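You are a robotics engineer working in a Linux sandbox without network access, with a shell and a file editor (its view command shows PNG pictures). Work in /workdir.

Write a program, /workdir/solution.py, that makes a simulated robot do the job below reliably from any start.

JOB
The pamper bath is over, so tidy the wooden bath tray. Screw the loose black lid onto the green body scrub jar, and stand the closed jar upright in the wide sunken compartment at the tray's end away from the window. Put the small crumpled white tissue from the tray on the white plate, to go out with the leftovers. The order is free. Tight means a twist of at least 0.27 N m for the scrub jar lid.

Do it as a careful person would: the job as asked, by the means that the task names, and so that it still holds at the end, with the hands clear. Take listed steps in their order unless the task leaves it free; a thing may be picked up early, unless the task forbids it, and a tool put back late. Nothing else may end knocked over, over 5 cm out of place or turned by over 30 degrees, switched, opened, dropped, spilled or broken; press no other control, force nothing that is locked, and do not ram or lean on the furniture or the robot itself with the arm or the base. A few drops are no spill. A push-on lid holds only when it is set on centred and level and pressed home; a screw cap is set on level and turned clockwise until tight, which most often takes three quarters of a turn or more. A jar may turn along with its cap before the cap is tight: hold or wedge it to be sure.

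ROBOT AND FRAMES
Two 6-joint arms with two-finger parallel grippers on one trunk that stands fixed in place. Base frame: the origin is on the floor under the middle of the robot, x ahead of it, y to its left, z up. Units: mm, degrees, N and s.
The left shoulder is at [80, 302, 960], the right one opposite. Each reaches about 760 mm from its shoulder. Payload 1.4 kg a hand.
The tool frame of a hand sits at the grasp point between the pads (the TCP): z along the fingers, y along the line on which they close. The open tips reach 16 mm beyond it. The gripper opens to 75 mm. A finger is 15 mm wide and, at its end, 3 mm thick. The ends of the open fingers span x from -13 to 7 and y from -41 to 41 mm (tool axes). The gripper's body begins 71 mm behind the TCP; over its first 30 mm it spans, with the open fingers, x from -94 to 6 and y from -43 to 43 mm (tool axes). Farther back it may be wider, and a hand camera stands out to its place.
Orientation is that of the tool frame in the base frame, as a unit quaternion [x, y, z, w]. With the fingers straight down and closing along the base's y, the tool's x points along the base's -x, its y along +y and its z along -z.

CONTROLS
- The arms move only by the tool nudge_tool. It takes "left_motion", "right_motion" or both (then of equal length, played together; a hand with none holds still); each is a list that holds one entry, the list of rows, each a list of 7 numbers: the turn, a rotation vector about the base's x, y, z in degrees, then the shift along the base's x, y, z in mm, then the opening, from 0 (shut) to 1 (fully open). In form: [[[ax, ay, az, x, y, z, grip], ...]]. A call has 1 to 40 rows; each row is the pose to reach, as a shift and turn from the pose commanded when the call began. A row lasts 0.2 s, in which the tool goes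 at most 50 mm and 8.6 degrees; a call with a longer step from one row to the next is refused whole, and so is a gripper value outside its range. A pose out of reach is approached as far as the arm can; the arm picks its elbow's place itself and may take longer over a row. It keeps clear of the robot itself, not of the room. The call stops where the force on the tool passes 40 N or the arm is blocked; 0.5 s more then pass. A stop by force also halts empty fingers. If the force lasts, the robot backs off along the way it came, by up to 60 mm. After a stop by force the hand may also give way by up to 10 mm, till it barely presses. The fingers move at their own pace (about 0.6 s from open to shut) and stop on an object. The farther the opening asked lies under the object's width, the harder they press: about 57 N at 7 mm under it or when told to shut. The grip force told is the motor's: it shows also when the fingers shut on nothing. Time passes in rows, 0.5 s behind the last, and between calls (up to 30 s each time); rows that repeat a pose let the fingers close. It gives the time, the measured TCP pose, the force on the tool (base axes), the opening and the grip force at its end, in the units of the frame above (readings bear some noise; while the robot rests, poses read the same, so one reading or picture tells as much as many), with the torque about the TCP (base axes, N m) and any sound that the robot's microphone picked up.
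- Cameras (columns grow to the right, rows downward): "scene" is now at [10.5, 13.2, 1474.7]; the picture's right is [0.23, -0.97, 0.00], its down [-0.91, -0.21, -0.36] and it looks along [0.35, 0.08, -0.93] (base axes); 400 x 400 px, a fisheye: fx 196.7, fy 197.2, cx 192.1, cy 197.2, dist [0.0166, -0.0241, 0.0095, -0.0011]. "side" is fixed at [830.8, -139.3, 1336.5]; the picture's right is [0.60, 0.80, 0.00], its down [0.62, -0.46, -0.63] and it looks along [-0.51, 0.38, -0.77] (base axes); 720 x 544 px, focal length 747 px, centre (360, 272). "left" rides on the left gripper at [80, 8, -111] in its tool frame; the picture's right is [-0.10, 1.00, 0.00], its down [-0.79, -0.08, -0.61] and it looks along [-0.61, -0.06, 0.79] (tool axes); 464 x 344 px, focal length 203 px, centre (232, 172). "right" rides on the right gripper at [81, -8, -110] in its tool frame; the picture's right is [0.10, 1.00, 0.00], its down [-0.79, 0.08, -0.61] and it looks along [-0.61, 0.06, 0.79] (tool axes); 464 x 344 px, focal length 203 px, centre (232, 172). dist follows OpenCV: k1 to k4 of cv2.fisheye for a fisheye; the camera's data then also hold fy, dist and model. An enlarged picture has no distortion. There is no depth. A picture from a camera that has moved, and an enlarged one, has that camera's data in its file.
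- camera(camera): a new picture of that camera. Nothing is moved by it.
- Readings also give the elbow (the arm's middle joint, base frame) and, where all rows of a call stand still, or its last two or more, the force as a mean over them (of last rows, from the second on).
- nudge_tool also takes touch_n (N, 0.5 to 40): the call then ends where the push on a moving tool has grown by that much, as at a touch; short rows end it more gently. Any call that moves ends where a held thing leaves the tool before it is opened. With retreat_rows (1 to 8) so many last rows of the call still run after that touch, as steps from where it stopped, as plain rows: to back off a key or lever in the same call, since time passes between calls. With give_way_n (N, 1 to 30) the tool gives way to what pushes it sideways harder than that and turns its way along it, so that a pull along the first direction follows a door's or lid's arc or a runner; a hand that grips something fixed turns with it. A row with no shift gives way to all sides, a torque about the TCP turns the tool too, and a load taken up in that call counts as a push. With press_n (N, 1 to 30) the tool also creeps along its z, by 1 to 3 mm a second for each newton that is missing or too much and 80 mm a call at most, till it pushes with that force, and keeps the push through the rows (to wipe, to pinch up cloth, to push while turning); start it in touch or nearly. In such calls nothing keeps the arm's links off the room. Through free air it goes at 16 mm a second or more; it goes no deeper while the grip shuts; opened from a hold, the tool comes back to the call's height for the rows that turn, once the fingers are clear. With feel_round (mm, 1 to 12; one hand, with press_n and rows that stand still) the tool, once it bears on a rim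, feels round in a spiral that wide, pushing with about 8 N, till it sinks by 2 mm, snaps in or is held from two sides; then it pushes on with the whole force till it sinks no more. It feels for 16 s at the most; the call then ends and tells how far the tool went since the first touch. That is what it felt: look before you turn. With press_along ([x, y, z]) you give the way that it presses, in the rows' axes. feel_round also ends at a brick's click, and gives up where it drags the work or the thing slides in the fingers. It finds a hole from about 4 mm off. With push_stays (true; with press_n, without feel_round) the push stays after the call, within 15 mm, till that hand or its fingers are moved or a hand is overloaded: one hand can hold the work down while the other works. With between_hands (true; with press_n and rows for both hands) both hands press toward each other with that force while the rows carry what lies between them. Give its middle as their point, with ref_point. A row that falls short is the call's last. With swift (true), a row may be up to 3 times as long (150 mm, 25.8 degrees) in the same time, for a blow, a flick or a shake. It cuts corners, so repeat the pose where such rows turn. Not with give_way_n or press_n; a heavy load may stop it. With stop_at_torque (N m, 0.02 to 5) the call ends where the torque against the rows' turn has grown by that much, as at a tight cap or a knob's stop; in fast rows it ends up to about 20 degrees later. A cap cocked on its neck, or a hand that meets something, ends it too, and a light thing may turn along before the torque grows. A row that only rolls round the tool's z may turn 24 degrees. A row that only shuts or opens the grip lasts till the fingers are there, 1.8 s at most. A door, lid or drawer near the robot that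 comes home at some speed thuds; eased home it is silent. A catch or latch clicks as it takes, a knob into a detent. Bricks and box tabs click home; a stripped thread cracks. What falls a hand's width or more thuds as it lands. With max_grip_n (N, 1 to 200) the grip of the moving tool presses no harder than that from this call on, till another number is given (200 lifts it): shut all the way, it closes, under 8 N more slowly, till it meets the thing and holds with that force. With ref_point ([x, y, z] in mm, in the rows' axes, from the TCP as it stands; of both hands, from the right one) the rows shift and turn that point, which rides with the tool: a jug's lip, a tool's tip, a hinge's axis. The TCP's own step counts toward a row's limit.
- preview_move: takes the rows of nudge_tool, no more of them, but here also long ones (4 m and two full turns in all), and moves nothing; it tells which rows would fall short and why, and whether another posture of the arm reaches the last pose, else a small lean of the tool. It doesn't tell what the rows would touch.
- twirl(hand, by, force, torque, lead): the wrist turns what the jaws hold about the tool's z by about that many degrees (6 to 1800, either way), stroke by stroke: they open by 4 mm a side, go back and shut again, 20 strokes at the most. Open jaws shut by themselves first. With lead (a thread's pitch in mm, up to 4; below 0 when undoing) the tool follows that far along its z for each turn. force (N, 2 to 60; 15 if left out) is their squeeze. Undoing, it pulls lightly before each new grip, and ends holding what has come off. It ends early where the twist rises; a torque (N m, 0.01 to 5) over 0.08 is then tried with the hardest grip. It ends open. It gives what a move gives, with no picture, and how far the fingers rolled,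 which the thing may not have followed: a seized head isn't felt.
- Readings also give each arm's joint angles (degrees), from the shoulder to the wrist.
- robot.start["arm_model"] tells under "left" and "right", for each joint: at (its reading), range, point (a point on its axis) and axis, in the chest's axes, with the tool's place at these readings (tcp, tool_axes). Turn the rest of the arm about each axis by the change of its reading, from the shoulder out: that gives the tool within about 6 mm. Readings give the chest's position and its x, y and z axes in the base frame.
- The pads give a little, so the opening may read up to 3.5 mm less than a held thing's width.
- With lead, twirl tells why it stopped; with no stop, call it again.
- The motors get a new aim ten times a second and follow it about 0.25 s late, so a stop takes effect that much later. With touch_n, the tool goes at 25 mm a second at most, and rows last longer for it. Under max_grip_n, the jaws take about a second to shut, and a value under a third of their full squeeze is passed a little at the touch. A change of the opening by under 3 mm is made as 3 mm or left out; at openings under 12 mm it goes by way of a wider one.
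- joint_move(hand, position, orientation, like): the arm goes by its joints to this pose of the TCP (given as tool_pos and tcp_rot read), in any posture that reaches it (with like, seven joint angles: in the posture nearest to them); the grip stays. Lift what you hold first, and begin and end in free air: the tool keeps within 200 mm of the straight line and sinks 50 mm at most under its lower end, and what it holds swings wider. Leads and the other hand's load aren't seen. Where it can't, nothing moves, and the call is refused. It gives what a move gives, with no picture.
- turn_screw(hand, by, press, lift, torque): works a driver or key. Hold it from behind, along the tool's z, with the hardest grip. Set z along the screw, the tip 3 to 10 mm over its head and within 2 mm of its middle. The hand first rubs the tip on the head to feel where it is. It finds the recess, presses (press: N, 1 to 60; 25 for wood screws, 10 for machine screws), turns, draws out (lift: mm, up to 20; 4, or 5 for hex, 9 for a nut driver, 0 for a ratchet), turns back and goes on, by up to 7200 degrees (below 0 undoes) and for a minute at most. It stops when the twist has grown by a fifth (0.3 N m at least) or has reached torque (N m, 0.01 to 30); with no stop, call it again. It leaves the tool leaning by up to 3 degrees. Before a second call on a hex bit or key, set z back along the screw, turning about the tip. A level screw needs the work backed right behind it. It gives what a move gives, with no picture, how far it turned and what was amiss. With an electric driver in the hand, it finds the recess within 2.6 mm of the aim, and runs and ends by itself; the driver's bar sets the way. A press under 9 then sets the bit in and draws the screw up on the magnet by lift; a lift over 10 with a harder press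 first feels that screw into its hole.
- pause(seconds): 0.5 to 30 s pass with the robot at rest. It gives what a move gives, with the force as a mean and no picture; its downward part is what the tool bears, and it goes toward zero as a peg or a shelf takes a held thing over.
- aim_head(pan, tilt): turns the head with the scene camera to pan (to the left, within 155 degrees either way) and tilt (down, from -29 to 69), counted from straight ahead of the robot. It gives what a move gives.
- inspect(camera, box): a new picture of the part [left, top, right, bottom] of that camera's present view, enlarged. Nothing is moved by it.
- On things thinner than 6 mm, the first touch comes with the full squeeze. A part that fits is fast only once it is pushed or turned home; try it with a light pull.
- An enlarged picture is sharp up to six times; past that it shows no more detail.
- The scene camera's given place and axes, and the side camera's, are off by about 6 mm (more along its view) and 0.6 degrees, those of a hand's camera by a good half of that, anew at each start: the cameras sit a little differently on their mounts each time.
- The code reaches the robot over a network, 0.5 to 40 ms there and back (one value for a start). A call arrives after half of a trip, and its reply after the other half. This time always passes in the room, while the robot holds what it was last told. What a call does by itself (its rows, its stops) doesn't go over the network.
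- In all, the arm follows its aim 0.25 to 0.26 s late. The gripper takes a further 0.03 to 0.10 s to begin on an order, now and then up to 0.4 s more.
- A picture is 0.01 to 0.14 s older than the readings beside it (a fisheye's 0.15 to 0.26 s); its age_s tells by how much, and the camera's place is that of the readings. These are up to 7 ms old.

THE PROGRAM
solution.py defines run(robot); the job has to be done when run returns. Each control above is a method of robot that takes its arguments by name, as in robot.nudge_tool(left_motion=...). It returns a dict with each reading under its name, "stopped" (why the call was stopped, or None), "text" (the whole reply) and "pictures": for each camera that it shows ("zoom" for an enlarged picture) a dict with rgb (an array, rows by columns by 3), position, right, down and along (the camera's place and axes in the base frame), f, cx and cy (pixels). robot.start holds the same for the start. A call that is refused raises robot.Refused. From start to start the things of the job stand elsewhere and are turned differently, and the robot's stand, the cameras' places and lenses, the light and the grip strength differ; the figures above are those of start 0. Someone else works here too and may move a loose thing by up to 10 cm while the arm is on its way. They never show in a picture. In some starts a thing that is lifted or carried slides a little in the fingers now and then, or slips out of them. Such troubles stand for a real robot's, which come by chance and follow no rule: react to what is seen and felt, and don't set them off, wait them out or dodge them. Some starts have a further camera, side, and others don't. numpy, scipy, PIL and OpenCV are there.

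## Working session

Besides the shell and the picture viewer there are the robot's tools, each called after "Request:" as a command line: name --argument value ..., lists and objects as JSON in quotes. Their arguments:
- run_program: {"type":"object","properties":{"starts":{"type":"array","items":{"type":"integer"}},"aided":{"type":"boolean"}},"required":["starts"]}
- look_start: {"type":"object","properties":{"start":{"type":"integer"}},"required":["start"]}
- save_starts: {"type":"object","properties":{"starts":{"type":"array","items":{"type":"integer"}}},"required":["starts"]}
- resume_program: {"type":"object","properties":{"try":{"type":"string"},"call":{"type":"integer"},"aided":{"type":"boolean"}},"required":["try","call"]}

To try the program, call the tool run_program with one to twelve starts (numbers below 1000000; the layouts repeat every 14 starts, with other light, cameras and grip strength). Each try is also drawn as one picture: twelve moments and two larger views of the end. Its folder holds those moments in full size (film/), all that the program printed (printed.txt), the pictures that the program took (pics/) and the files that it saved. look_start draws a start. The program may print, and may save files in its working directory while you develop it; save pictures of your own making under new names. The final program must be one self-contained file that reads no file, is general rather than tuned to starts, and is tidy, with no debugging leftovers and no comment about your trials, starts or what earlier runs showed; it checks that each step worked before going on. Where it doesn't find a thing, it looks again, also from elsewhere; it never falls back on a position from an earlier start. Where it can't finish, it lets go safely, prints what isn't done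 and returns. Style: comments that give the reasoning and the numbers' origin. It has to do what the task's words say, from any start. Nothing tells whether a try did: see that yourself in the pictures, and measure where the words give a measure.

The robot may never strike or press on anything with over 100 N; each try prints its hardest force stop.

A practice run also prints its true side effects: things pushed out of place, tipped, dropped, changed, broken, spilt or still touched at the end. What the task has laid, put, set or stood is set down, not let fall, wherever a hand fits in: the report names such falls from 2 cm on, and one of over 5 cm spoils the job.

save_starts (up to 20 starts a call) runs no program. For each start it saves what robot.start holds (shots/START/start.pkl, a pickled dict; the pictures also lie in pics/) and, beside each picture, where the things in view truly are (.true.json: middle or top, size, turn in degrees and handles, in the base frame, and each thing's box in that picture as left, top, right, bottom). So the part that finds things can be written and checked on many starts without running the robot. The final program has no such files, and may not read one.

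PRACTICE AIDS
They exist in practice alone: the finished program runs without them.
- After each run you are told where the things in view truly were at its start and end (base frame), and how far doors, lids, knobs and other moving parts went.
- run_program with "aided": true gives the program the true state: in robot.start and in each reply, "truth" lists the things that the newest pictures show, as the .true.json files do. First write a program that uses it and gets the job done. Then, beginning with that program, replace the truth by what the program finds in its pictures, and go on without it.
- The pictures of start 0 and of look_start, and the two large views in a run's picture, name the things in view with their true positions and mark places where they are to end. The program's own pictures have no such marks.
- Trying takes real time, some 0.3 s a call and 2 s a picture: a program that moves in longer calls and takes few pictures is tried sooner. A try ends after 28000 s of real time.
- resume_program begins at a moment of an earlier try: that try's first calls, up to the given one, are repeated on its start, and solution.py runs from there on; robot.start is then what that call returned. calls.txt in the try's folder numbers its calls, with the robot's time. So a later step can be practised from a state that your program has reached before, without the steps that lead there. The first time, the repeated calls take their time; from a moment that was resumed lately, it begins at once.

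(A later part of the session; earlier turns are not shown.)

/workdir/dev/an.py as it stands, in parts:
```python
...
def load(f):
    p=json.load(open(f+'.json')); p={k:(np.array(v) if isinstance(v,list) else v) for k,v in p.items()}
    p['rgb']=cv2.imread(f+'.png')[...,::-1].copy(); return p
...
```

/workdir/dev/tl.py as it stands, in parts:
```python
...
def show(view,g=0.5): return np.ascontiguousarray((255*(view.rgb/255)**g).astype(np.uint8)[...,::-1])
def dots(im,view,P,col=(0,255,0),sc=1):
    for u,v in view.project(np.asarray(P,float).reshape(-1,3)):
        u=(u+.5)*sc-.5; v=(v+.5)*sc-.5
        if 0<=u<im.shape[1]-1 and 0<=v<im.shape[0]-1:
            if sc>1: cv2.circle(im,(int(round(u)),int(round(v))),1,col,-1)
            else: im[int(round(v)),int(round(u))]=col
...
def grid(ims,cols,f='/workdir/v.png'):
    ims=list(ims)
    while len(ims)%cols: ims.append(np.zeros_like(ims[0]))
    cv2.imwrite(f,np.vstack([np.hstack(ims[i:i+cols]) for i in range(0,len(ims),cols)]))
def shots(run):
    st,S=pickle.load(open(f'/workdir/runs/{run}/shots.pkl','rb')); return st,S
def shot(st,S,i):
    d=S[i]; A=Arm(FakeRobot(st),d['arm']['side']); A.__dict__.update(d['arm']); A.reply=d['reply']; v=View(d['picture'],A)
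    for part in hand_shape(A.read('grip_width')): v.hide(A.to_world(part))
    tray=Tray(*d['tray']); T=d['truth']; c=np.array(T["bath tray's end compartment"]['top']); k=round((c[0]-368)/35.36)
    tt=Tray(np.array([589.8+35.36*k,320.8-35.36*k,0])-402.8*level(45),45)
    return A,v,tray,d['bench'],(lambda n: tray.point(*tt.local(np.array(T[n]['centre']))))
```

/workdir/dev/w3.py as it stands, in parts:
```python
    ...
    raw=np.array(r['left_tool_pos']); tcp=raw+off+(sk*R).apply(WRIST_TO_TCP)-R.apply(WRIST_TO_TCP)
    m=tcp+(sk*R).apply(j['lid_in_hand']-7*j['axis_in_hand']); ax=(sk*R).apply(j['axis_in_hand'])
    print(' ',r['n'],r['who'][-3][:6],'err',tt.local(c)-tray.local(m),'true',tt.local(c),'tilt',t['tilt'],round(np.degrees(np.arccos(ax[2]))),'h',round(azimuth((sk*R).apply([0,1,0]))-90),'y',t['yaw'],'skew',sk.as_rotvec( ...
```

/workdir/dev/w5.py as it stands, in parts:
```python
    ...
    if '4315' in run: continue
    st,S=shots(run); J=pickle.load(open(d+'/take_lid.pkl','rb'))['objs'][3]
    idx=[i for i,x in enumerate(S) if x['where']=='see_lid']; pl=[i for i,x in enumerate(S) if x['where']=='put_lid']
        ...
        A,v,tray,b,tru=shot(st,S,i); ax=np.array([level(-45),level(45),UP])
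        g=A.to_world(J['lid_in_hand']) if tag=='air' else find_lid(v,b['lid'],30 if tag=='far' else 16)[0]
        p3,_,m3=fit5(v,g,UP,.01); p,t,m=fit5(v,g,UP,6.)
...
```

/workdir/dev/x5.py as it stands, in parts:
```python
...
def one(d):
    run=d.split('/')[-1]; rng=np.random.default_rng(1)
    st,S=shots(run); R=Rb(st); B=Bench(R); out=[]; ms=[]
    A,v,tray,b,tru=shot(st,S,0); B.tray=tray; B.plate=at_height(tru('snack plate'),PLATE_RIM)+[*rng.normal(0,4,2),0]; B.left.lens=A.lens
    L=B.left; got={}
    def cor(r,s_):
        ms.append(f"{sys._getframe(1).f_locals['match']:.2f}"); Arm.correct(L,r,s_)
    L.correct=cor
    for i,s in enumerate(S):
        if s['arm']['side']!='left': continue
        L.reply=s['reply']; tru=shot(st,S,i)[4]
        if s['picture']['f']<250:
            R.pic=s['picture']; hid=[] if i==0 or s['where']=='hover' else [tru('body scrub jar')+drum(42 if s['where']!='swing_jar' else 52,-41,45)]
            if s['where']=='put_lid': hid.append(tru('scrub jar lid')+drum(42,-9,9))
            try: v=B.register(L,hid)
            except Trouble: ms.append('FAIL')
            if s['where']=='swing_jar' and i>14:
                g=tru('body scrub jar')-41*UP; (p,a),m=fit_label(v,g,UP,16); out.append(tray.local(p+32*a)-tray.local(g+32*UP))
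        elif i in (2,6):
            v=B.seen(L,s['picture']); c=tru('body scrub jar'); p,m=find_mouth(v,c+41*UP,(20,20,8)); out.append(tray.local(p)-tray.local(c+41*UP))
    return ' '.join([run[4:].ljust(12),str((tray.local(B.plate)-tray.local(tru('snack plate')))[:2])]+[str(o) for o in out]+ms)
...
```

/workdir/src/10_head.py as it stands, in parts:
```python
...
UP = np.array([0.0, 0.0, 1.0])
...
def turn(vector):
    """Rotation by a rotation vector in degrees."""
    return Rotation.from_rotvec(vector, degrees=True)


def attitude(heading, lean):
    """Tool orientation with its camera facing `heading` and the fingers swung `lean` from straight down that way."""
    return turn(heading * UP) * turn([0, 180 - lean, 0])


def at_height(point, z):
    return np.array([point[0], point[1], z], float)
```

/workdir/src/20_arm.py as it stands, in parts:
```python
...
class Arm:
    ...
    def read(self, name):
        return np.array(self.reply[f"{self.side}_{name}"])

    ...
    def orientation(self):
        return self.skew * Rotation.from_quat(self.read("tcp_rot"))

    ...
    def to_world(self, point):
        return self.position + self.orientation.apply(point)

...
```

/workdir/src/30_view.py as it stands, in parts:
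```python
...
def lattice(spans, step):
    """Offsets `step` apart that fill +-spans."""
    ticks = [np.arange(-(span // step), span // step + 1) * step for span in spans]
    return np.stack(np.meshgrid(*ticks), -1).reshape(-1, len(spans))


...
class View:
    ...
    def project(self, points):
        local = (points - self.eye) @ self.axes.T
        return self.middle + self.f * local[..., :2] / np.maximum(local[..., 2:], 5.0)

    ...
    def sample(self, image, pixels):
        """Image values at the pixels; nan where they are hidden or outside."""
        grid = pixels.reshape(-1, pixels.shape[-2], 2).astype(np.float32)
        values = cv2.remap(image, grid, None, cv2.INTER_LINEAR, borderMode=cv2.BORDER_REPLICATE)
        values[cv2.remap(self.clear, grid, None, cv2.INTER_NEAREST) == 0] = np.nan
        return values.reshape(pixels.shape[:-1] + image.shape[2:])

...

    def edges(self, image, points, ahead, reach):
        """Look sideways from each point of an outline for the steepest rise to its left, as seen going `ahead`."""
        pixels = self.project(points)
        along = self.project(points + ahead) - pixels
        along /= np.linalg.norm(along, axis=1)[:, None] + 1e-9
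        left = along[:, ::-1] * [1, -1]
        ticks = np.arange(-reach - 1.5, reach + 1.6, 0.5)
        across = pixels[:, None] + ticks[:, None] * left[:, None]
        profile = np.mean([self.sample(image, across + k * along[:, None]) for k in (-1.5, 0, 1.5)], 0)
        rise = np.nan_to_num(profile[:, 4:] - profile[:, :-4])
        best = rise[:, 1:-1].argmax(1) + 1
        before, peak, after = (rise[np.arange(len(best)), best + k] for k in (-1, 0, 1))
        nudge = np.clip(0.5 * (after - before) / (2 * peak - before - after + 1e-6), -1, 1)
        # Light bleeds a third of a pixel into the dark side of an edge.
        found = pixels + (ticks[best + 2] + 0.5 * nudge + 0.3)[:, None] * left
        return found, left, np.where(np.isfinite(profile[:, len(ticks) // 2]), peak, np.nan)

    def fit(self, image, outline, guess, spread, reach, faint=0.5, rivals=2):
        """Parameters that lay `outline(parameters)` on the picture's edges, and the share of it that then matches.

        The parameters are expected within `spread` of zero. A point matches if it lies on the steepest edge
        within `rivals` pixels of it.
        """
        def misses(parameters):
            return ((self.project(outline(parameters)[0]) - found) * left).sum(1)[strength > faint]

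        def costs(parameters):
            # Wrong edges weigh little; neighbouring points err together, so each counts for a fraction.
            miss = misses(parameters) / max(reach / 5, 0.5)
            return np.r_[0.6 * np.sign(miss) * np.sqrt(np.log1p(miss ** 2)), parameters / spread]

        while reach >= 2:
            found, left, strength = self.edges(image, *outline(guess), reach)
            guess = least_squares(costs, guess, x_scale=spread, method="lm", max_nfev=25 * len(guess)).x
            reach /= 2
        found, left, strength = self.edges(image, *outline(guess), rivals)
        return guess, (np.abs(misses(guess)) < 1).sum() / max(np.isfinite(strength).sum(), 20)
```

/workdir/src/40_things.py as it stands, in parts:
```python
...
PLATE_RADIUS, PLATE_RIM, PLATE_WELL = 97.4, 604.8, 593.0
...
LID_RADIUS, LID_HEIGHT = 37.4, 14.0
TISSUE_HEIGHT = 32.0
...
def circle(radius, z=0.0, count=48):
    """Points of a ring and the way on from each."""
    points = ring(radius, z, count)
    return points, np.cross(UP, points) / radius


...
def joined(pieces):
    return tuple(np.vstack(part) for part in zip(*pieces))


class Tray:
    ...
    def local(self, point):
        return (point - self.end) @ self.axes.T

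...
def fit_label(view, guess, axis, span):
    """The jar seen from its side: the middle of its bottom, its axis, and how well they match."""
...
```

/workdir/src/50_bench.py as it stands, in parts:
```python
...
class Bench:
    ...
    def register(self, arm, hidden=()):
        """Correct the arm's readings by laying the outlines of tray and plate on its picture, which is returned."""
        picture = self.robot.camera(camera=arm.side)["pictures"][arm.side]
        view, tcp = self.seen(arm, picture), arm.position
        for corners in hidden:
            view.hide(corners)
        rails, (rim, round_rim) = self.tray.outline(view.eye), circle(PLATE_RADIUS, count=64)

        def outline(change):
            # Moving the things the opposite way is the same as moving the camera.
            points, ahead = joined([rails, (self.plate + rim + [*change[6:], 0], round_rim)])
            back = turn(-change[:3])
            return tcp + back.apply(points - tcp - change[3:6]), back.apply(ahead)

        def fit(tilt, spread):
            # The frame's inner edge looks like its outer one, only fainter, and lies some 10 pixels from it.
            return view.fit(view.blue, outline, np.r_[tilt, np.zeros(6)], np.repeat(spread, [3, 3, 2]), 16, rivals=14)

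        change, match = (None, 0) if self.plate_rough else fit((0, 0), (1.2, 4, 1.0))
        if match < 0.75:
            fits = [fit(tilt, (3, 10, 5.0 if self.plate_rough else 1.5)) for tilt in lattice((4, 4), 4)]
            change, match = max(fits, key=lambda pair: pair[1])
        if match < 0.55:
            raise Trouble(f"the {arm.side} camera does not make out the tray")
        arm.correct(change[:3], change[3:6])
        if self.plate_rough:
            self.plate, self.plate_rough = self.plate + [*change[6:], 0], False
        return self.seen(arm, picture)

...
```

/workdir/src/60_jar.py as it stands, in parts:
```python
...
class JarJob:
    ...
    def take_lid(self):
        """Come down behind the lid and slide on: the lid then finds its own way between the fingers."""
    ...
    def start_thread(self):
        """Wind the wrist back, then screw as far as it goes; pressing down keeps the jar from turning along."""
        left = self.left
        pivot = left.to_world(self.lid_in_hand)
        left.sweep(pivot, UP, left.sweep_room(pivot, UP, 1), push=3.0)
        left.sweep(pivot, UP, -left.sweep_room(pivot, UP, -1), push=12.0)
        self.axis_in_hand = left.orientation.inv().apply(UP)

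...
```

View /workdir/v.png

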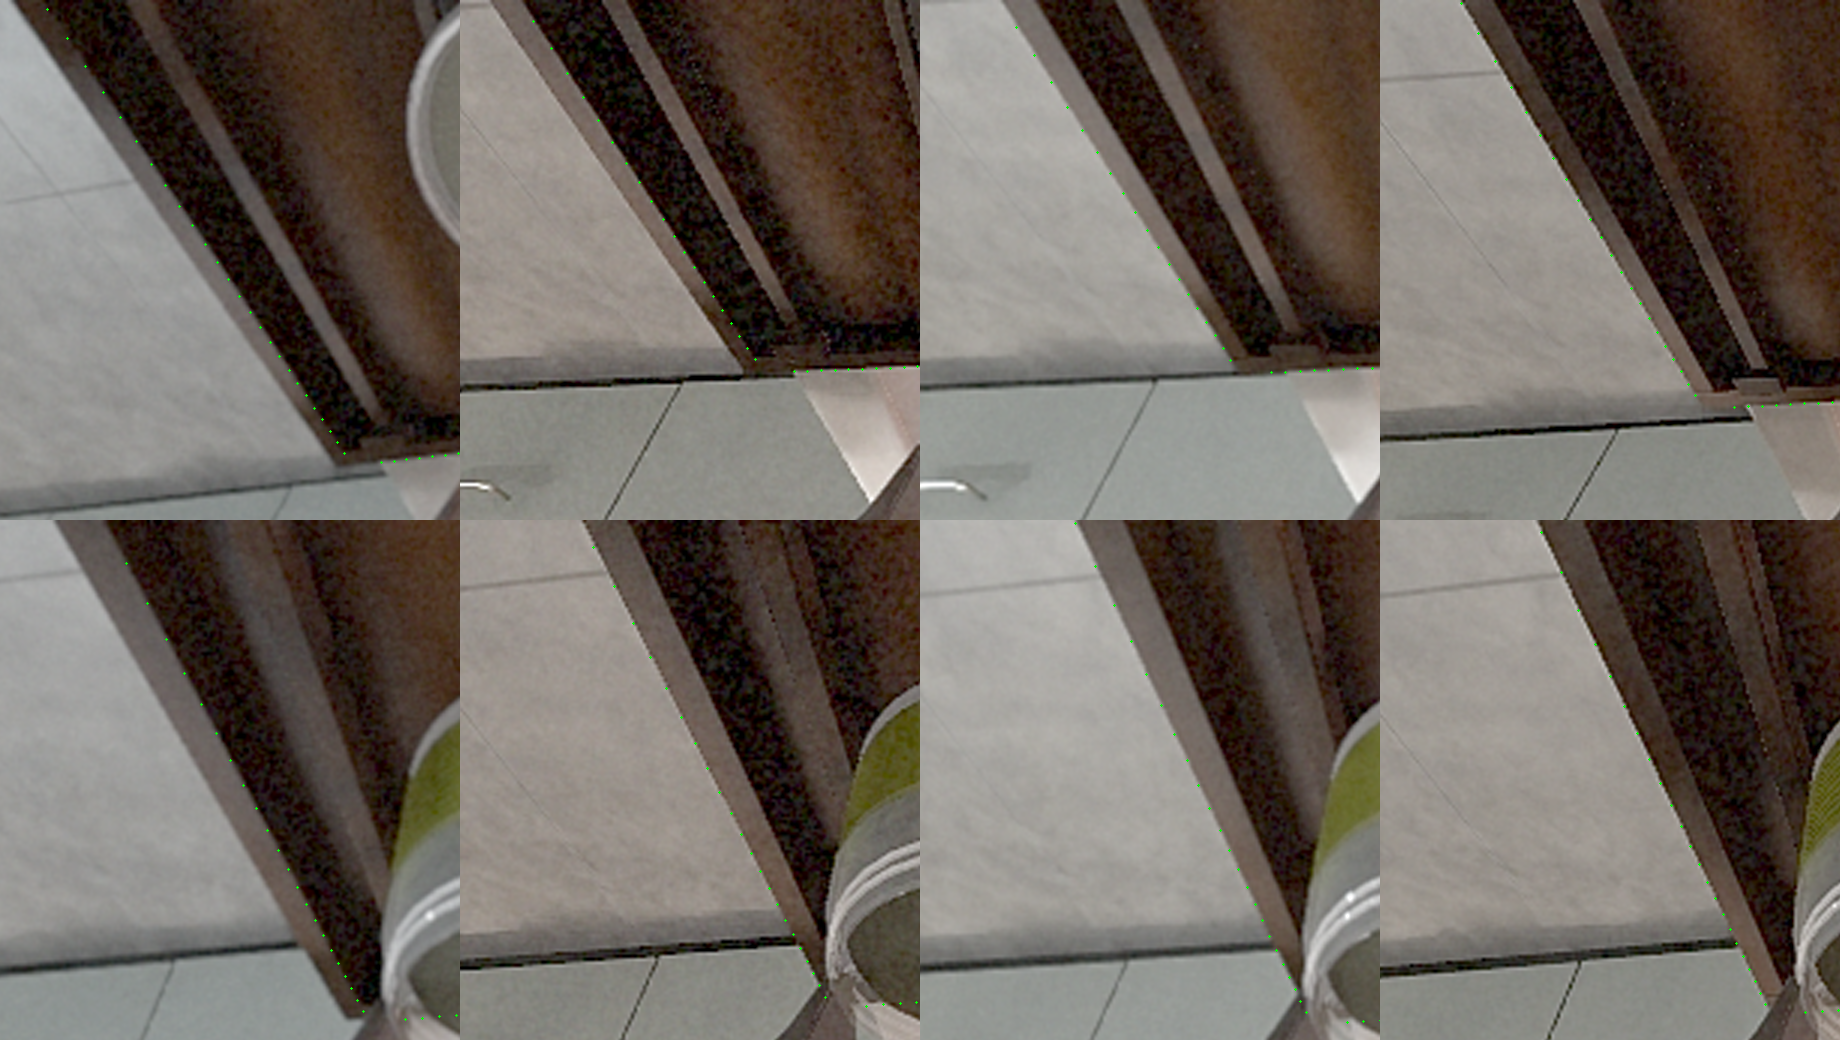

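```bash
cd /workdir && python3 - <<'E'
p='src/50_bench.py'; s=open(p).read()
old=s[s.index('        def fit(tilt, spread):'):s.index('        change, match = (None, 0)')]
new='''        def fit(tilt, spread):
            # The glossy frame's inner edge lies some 10 pixels from its outer one, which in plain brightness is steeper.
            return view.fit(view.blue ** 2, outline, np.r_[tilt, np.zeros(6)], np.repeat(spread, [3, 3, 2]), 16,
                            faint=5, rivals=14)

'''
s=s.replace(old,new); open(p,'w').write(s)
E
cd dev; time OMP_NUM_THREADS=1 python3 x5.py
```

```text
start1       [-0.2  2.4] [-3.4  0.5  2. ] [-5.1 -1.6  1.5] [-4.8 -1.9  2.5] 0.94 0.93 0.92 0.92 0.90 1.00 0.94 0.91 0.93 0.89 0.73 0.94
start2       [-0.8  1.3] [-2.1  0.4  1.2] [-3.9 -0.7  0.8] [-3.  -2.7  1.6] 0.96 0.91 0.91 0.95 0.87 0.91 0.92 0.93 0.94 0.88 0.72 0.95
start90820   [-0.6  2.3] [-2.8  1.   1.8] [-4.6 -1.4  1.2] [-2.1 -2.6  0. ] 0.96 0.92 0.88 0.92 0.88 0.91 0.93 0.96 0.93 0.92 0.73 0.91
start70618   [-0.1 -0.1] [-1.1  0.4  1. ] [-3.4 -2.   0.5] [-2.6 -3.5  2.5] 0.96 0.93 0.87 0.87 0.81 0.87 0.96 0.96 0.93 0.89 0.70 0.93
start3       [-1.8  3. ] [-3.9  0.   1.5] [-3.5 -1.4  0.5] [-1.7 -3.6 -2.9] 0.94 0.94 0.92 0.95 0.94 0.96 0.94 0.96 0.94 0.90 0.76 0.93
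start4       [-0.4  3.6] [-3.2  1.4  2. ] [-4.6 -0.7  1.5] [-4.9 -2.3  2.8] 0.90 0.91 0.88 0.95 0.89 0.92 0.94 0.96 0.93 0.89 0.74 0.93
start1012    [0.2 3.1] [-2.3  1.2  2. ] [-2.6 -0.9  1.8] [-4.6 -2.5  3.3] 0.93 0.91 0.88 0.95 0.86 0.89 0.96 0.95 0.92 0.89 0.70 0.90
start5       [-2.8  1.4] [-2.8  1.1  2. ] [-4.2 -2.1  1.5] [-3.8 -2.   2.3] 0.93 0.90 0.86 0.97 0.90 0.90 0.95 0.98 0.94 0.87 0.76 0.95
start34      [0.2 2.5] [-2.5  1.1  1.5] [-4.2 -0.3  1.5] [-1.9 -2.2  1.6] 0.93 0.90 0.84 1.00 0.87 0.91 0.95 0.88 0.94 0.82 0.73 0.94
start6       [-2.1  1.5] [-3.5  0.4  1.5] [-4.9  0.   1.5] [-3.4 -3.1 -0.8] 0.93 0.86 0.87 1.00 0.92 0.93 0.88 0.96 0.95 0.82 0.81 0.95
start7       [0.  3.9] [-2.8  1.8  2. ] [-4.3 -1.4  1.5] [-4.8 -2.2  3. ] 0.95 0.93 0.90 0.89 0.89 0.88 0.92 0.98 0.92 0.90 0.79 0.95
start6517    [0.7 1.5] [-3.   0.1  0.8] [-2.4 -1.8  0.5] [-3.4 -3.7 -0.5] 0.96 0.91 0.88 0.88 0.88 0.88 0.92 0.94 0.94 0.84 0.80 0.94
start8       [-2.   3.9] [-3.9  1.8  1.8] [-5.5  0.9  1.5] [-2.8 -2.  -1.3] 0.93 0.91 0.90 0.93 0.90 0.90 1.00 0.96 0.94 0.90 0.78 0.94
start3214    [ 0.2 -0.4] [-2.5 -0.4  1. ] [-3.7 -2.   0.5] [-0.9 -3.2 -2.9] 0.91 0.90 0.90 0.90 0.90 0.96 0.94 0.96 0.90 0.89 0.72 0.90
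start9       [0.5 0. ] [-2.5 -0.7  0.5] [-3.7 -1.9  0. ] [-2.4 -2.4  1.7] 0.94 0.92 0.89 0.91 0.85 0.90 0.95 0.92 0.95 0.89 0.70 0.96
start80719   [-1.   1.8] [-2.8  1.1  1.8] [-3.7 -1.9  1.5] [-2.7 -2.9  1.6] 0.95 0.88 0.89 0.86 0.86 0.89 0.98 0.93 0.95 0.89 0.73 0.96
start100921  [-1.3  2.4] [-3.5  0.4  1.2] [-4.2 -1.8  0.8] [ 2.6 -2.6 -8.4] 0.95 0.91 0.89 0.88 0.91 0.91 0.93 0.95 0.93 0.90 0.73 0.96
start10      [-1.1  0.8] [-1.4 -0.7  0.2] [-2.1 -2.1  0.2] [-3.  -3.5  2. ] 0.95 0.89 0.86 0.93 0.87 0.92 0.94 0.95 0.94 0.87 0.69 0.95
start11      [1.2 1.3] [-3.   1.2  1.8] [-3.5 -1.4  1.2] [-4.  -2.1  3.7] 0.93 0.92 0.87 0.94 0.90 0.92 0.96 0.94 0.92 0.89 0.76 0.92
start5416    [-0.8  2.2] [-3.7  1.2  2. ] [-5.1  0.9  2.2] [-4.4 -1.4  4.9] 0.92 0.91 0.90 0.95 0.89 0.96 0.96 0.94 0.94 0.89 0.73 0.90
start2113    [0.1 1.9] [-4.1  0.8  1.8] [-4.2 -1.1  0. ] [ 2.  -3.2 -7.5] 0.96 0.92 0.90 0.94 0.85 0.93 0.94 0.92 0.94 0.90 0.76 0.96
real	0m21.052s
user	0m39.529s
sys	0m1.250s
```

```bash
cd /workdir
cd dev && cat > x7.py <<'E'
from tl import *
ims=[]
for run in ('039_start10','039_start2','039_start3','039_start7','040_start70618','040_start1012'):
    st,S=shots(run); ov=[i for i,s in enumerate(S) if s['where']=='overlook']
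    row=[]
    for i in (ov[1],ov[2],ov[2]+1):
        A,v,tray,b,tru=shot(st,S,i)
        P=b['plate']+(lattice((110,110,0),.75)@tray.axes); P[:,2]=600
        n=int(np.sqrt(len(P))); im=np.nan_to_num(v.sample(v.rgb,v.project(P.reshape(n,n,3))))
        row.append(im[::-1,:,::-1].astype(np.uint8))
    ims.append(np.vstack(row))
grid(ims,6)
E
python3 x7.py
```

```text
(no output)
```

View /workdir/v.png

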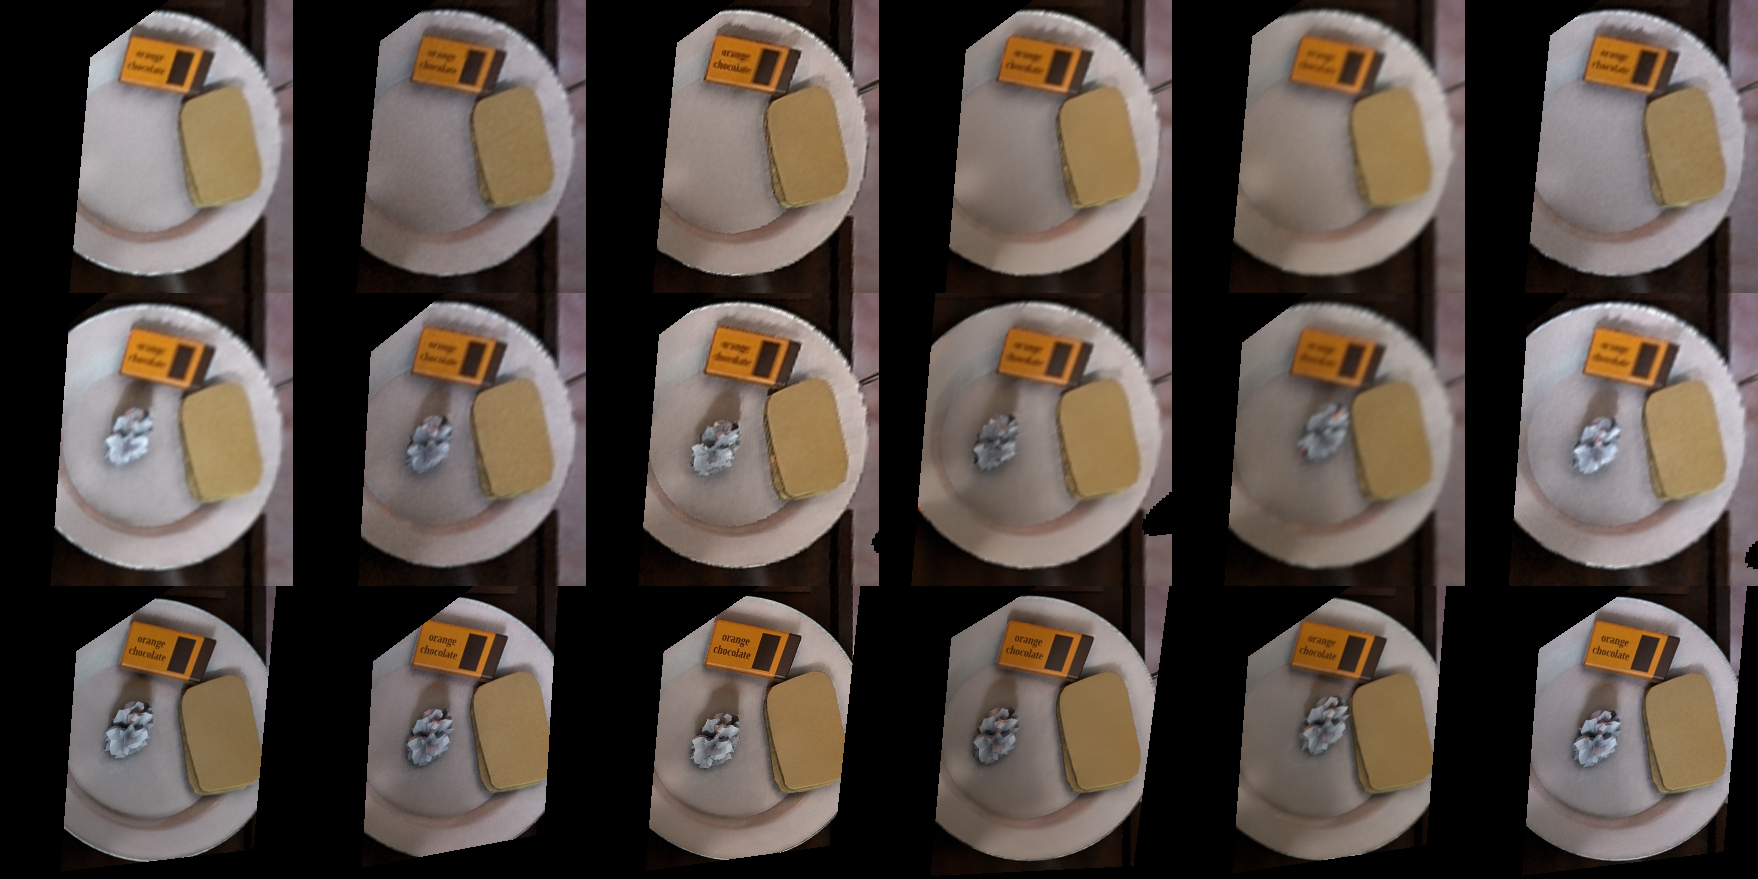

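```bash
cd /workdir/dev && cat > x8.py <<'E'
from tl import *
def find_on_plate(view, plate):
    offsets = lattice((72, 72, 0), 4.0)
    places = at_height(plate, PLATE_WELL + TISSUE_HEIGHT / 2) + offsets[np.linalg.norm(offsets, axis=1) <= 72]
    pixels = view.project(places[:, None] + lattice((9, 9, 0), 3.0))
    scale = view.f / np.linalg.norm(plate - view.eye)
    red, _, blue = np.moveaxis(np.log(cv2.GaussianBlur(view.rgb, (0, 0), scale) + 8), -1, 0)
    creases = np.abs(blue - cv2.GaussianBlur(blue, (0, 0), 3 * scale))
    tint, busy = (np.median(view.sample(image, pixels), axis=1) for image in (blue - red, creases))
    tint -= np.nanpercentile(tint, 70); busy0=np.nanpercentile(busy, 30)
    sc=np.nan_to_num(np.minimum(tint/0.1, (busy-busy0)/0.04),nan=-1); i=sc.argmax()
    return places[i], sc[i], tint[i], busy[i], busy0
for d in sorted(glob.glob('/workdir/runs/039_start*')+glob.glob('/workdir/runs/040_start*')):
    run=d.split('/')[-1]
    if '4315' in run: continue
    st,S=shots(run); ov=[i for i,s in enumerate(S) if s['where']=='overlook']; out=[]
    for i in (ov[0],ov[1],ov[2]):
        A,v,tray,b,tru=shot(st,S,i); p,sc,t,bu,b0=find_on_plate(v,b['plate'])
        out.append(f"{sc:.2f} t{t:.2f} b{bu:.3f}/{b0:.3f} |")
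    print(run[4:].ljust(12),*out,tray.local(p)-tray.local(tru('crumpled tissue')),(tray.local(tru('crumpled tissue'))-tray.local(tru('snack plate')))[:2])
E
python3 x8.py
```

```text
start1       0.70 t0.07 b0.058/0.005 | 0.72 t0.07 b0.057/0.005 | 2.00 t0.20 b0.088/0.007 | [0.9 1.8 0. ] [-14.8  -3.5]
start10      0.47 t0.05 b0.026/0.005 | 0.35 t0.03 b0.033/0.006 | 1.53 t0.15 b0.082/0.008 | [-4.5 -3.5  0. ] [-15.6  -1.4]
start11      0.38 t0.04 b0.043/0.009 | 0.36 t0.04 b0.038/0.010 | 1.66 t0.17 b0.087/0.011 | [-6.  -1.8  0. ] [-15.6  -2.8]
start2       0.88 t0.09 b0.056/0.008 | 0.90 t0.09 b0.073/0.009 | 1.66 t0.20 b0.078/0.011 | [2.  2.8 0. ] [-9.9 -7.1]
start3       0.67 t0.07 b0.050/0.007 | 0.56 t0.06 b0.053/0.008 | 1.89 t0.19 b0.098/0.010 | [-6.1 -4.1  0. ] [-14.1  -9.9]
start34      0.43 t0.04 b0.023/0.006 | 0.35 t0.03 b0.032/0.006 | 1.47 t0.15 b0.078/0.009 | [-6.1 -5.1  0. ] [ -2.1 -19.1]
start4       0.38 t0.04 b0.022/0.004 | 0.46 t0.05 b0.053/0.005 | 1.74 t0.17 b0.084/0.007 | [ 0.8 -0.5  0. ] [-11.3  -8.5]
start5       0.34 t0.03 b0.026/0.006 | 0.32 t0.03 b0.051/0.007 | 1.53 t0.15 b0.077/0.010 | [-7.9 -6.6  0. ] [-12.  -19.1]
start6       0.62 t0.07 b0.034/0.009 | 0.22 t0.02 b0.020/0.010 | 1.51 t0.15 b0.104/0.016 | [-5.  -1.1  0. ] [  3.5 -14.8]
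start7       0.75 t0.07 b0.068/0.004 | 0.68 t0.07 b0.050/0.004 | 1.74 t0.18 b0.076/0.006 | [3.6 1.5 0. ] [-23.3  -4.9]
start8       0.60 t0.06 b0.077/0.005 | 0.55 t0.05 b0.062/0.004 | 1.74 t0.17 b0.081/0.008 | [-4.8 -6.9  0. ] [-4.2 -5.7]
start9       0.57 t0.06 b0.033/0.004 | 0.66 t0.08 b0.030/0.004 | 1.88 t0.19 b0.081/0.005 | [-2.5 -4.5  0. ] [-8.5  2.8]
start100921  0.76 t0.08 b0.041/0.011 | 0.75 t0.08 b0.044/0.011 | 1.95 t0.20 b0.091/0.013 | [-1.1 -4.5  0. ] [-18.4   0. ]
start1012    0.50 t0.06 b0.026/0.006 | 0.42 t0.04 b0.040/0.008 | 1.67 t0.17 b0.079/0.009 | [-3.6 -2.3  0. ] [-12.   -7.8]
start2113    0.85 t0.09 b0.071/0.006 | 0.90 t0.09 b0.067/0.006 | 1.71 t0.17 b0.100/0.009 | [5.5 2.5 0. ] [-28.3  -4.2]
start3214    0.57 t0.06 b0.036/0.009 | 0.56 t0.06 b0.047/0.009 | 1.74 t0.17 b0.092/0.011 | [-1.4 -4.9  0. ] [-12.   -7.8]
start5416    0.46 t0.05 b0.032/0.007 | 0.37 t0.04 b0.033/0.007 | 1.71 t0.17 b0.085/0.009 | [-1.1 -6.1  0. ] [-1.4 -4.2]
start6517    0.77 t0.08 b0.069/0.009 | 0.72 t0.07 b0.047/0.010 | 1.81 t0.18 b0.091/0.012 | [-6.4  0.7  0. ] [-13.4  -4.9]
start70618   0.96 t0.10 b0.078/0.006 | 0.99 t0.10 b0.069/0.005 | 1.76 t0.18 b0.077/0.007 | [8.3 8.  0. ] [2.1 2.1]
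start80719   0.90 t0.09 b0.084/0.010 | 0.98 t0.10 b0.060/0.010 | 1.91 t0.20 b0.090/0.014 | [ 0.9 -7.5  0. ] [-17.   -5.7]
start90820   0.72 t0.07 b0.036/0.004 | 0.77 t0.08 b0.060/0.004 | 1.94 t0.19 b0.087/0.005 | [ -9.3 -11.1   0. ] [-1.4 -1.4]
```

```bash
cd /workdir && python3 - <<'E'
p='src/30_view.py'; s=open(p).read()
s=s.replace('''    def edges(self, image, points, ahead, reach):
        """Look sideways from each point of an outline for the steepest rise to its left, as seen going `ahead`."""''','''    def edges(self, image, points, ahead, reach, either):
        """Look sideways from each point of an outline for the steepest rise to its left, as seen going `ahead`.

        With `either`, a fall counts as well.
        """''')
s=s.replace('''        rise = np.nan_to_num(profile[:, 4:] - profile[:, :-4])
''','''        rise = np.nan_to_num(profile[:, 4:] - profile[:, :-4])
        rise = np.abs(rise) if either else rise
''')
s=s.replace('faint=0.5, rivals=2):','faint=0.5, rivals=2, either=False):').replace('*outline(guess), reach)','*outline(guess), reach, either)').replace('*outline(guess), rivals)','*outline(guess), rivals, either)')
open(p,'w').write(s)
E
cd dev && cat > x9.py <<'E'
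from tl import *
def tilting(a,b): return Rotation.align_vectors([b],[a])[0]
def fit_cap(view, top, axis):
    frame=tilting(UP,axis)
    rim,onward=circle(LID_RADIUS,count=48); rim,onward=frame.apply(rim),frame.apply(onward)
    near=rim@(view.eye-top)>1.3*LID_RADIUS**2
    points,ahead=joined([(rim,onward),(rim[near]-LID_HEIGHT*axis,onward[near])])
    def outline(c):
        r=turn(c[3:]); return top+c[:3]+r.apply(points),r.apply(ahead)
    aside=np.cross(axis,view.eye-top); aside/=np.linalg.norm(aside); fr=np.array([np.cross(aside,axis),axis])
    fits=[view.fit(view.blue,outline,np.r_[s@fr,0,0,0],np.repeat([6,6.],3),16,faint=.3,rivals=4,either=True) for s in lattice((5,5),5.)]
    c,m=max(fits,key=lambda f:f[1])
    return (top+c[:3],turn(c[3:]).apply(axis)),m,outline(c)[0]
rows={}; ims=[]; rng=np.random.default_rng(0)
for d in sorted(glob.glob('/workdir/runs/039_start*')+glob.glob('/workdir/runs/040_start*')):
    run=d.split('/')[-1]
    if '4315' in run: continue
    st,S=shots(run); J=pickle.load(open(d+'/take_lid.pkl','rb'))['objs'][3]; J2=pickle.load(open(d+'/start_thread.pkl','rb'))['objs'][3]
    W=[s['where'] for s in S]; sw=[i for i,w in enumerate(W) if w=='swing_jar']; pl=[i for i,x in enumerate(W) if x=='put_lid']
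    B=attitude(0,22); rows.setdefault('axis after thread',[]).append(B.apply(J2['axis_in_hand']-J['axis_in_hand'])*57)
    for tag,i in (('grip',10),('air',pl[1]),('airfull',pl[0]),('hangcap',sw[-1])):
        A,v,tray,b,tru=shot(st,S,i); g=A.to_world(J['lid_in_hand']); a=A.orientation.apply(J['axis_in_hand']); F=B*A.orientation.inv()
        for t2,k in (('',0),('+noise',1)):
            (p,ax),m,P=fit_cap(v,g+k*F.inv().apply(rng.uniform(-7,7,3)*[1,.2,1]),(F.inv()*turn([0,k*rng.uniform(-10,10),0])*F).apply(a))
            rows.setdefault(tag+t2,[]).append(np.r_[F.apply(p-g),F.apply(ax-a)[:2]*57,m*100])
        if tag=='air' and len(ims)<8: im=show(v); dots(im,v,P); ims.append(cv2.resize(im,(464,344)))
    for tag,i in (('tilt',sw[0]),('hang',sw[-1])):
        A,v,tray,b,tru=shot(st,S,i); g=A.to_world(J['lid_in_hand']); a=A.orientation.apply(J['axis_in_hand']); F=B*A.orientation.inv()
        (p,ax),m=fit_label(v,g-85*a,a,12); rows.setdefault(tag,[]).append(np.r_[F.apply(p+85*ax-g),F.apply(p-g+85*a),F.apply(ax-a)[:2]*57,m*100])
for k,v in rows.items(): v=np.array(v); print(k,'mean',v.mean(0),'std',v.std(0),'\n    min',v.min(0),'max',v.max(0))
grid(ims,4)
E
time python3 x9.py
```

```text
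axis after thread mean [ 0.2 -0.1 -0.1] std [1.5 1.  0.2] 
    min [-1.8 -2.1 -0.9] max [ 5.   1.8 -0. ]
grip mean [ 2.2  0.  -0.4 -2.  -0.2 48.6] std [1.4 0.6 1.4 1.2 1.6 5.4] 
    min [-0.1 -0.9 -2.4 -4.2 -3.2 39.6] max [ 5.   1.8  2.2  0.5  2.3 61.1]
grip+noise mean [ 2.8  0.  -0.5 -1.8 -0.8 47.7] std [1.9 0.9 2.1 2.5 1.9 6.4] 
    min [-0.1 -1.  -5.2 -5.3 -4.4 37.7] max [ 8.4  3.1  4.9  8.   2.7 64.7]
air mean [ 2.8 -0.1 -1.8 -0.1  0.1 67.6] std [0.9 0.4 0.7 0.5 0.5 5.4] 
    min [ 1.3 -0.7 -4.  -1.4 -0.5 58.5] max [ 5.6  0.8 -0.8  0.9  1.3 78.8]
air+noise mean [ 2.4  0.  -1.8 -0.4  0.2 66.7] std [2.6 0.5 0.9 1.3 0.4 5.7] 
    min [-8.3 -0.7 -4.  -5.7 -0.4 56.6] max [ 5.8  1.   0.7  0.8  1.1 76.5]
airfull mean [ 3.7 -0.3 -2.7 -0.  -0.2 74.9] std [1.  0.3 0.8 0.4 0.5 5.3] 
    min [ 1.8 -0.9 -5.1 -0.8 -1.  66.7] max [ 6.7  0.4 -1.4  1.2  0.5 84. ]
airfull+noise mean [ 3.8 -0.4 -2.7 -0.1 -0.2 74.5] std [1.2 0.3 0.8 0.4 0.5 5.3] 
    min [ 1.2 -1.1 -5.2 -1.2 -0.9 67.3] max [ 6.9  0.1 -1.3  0.6  0.5 86. ]
hangcap mean [ 3.6 -0.  -2.7  0.  -0.  81.2] std [0.9 0.2 0.7 1.7 0.8 6.1] 
    min [ 2.2 -0.5 -5.2 -4.1 -2.4 70.6] max [ 6.5  0.5 -1.6  4.2  2.  92.2]
hangcap+noise mean [ 3.2 -0.  -2.7 -0.3 -0.1 81.1] std [2.6 0.4 0.9 2.3 0.9 6.9] 
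    min [-7.6 -1.1 -5.3 -7.6 -2.7 63.5] max [ 6.6  0.7 -0.4  4.2  2.  92.2]
tilt mean [ 0.2  0.1 -0.9  0.4 -0.2 -0.8 -0.1  0.2 92.5] std [1.8 0.4 1.9 2.5 1.  1.9 1.7 0.7 5.3] 
    min [-4.5 -0.5 -3.8 -5.8 -2.8 -3.8 -2.4 -1.  76.8] max [  2.7   0.9   4.3   4.2   1.5   4.3   4.7   2.3 100. ]
hang mean [ 0.6  1.4 -0.8  2.2 -1.9 -0.6 -1.1  2.2 74.4] std [2.2 0.6 2.6 3.8 1.4 2.6 2.  1.2 3.9] 
    min [-2.4  0.6 -8.9 -4.3 -5.6 -8.6 -4.3 -0.3 67.9] max [ 7.2  2.8  2.1 13.6  1.3  2.2  3.9  5.7 83.9]
real	1m19.292s
user	1m19.046s
sys	0m0.231s
```

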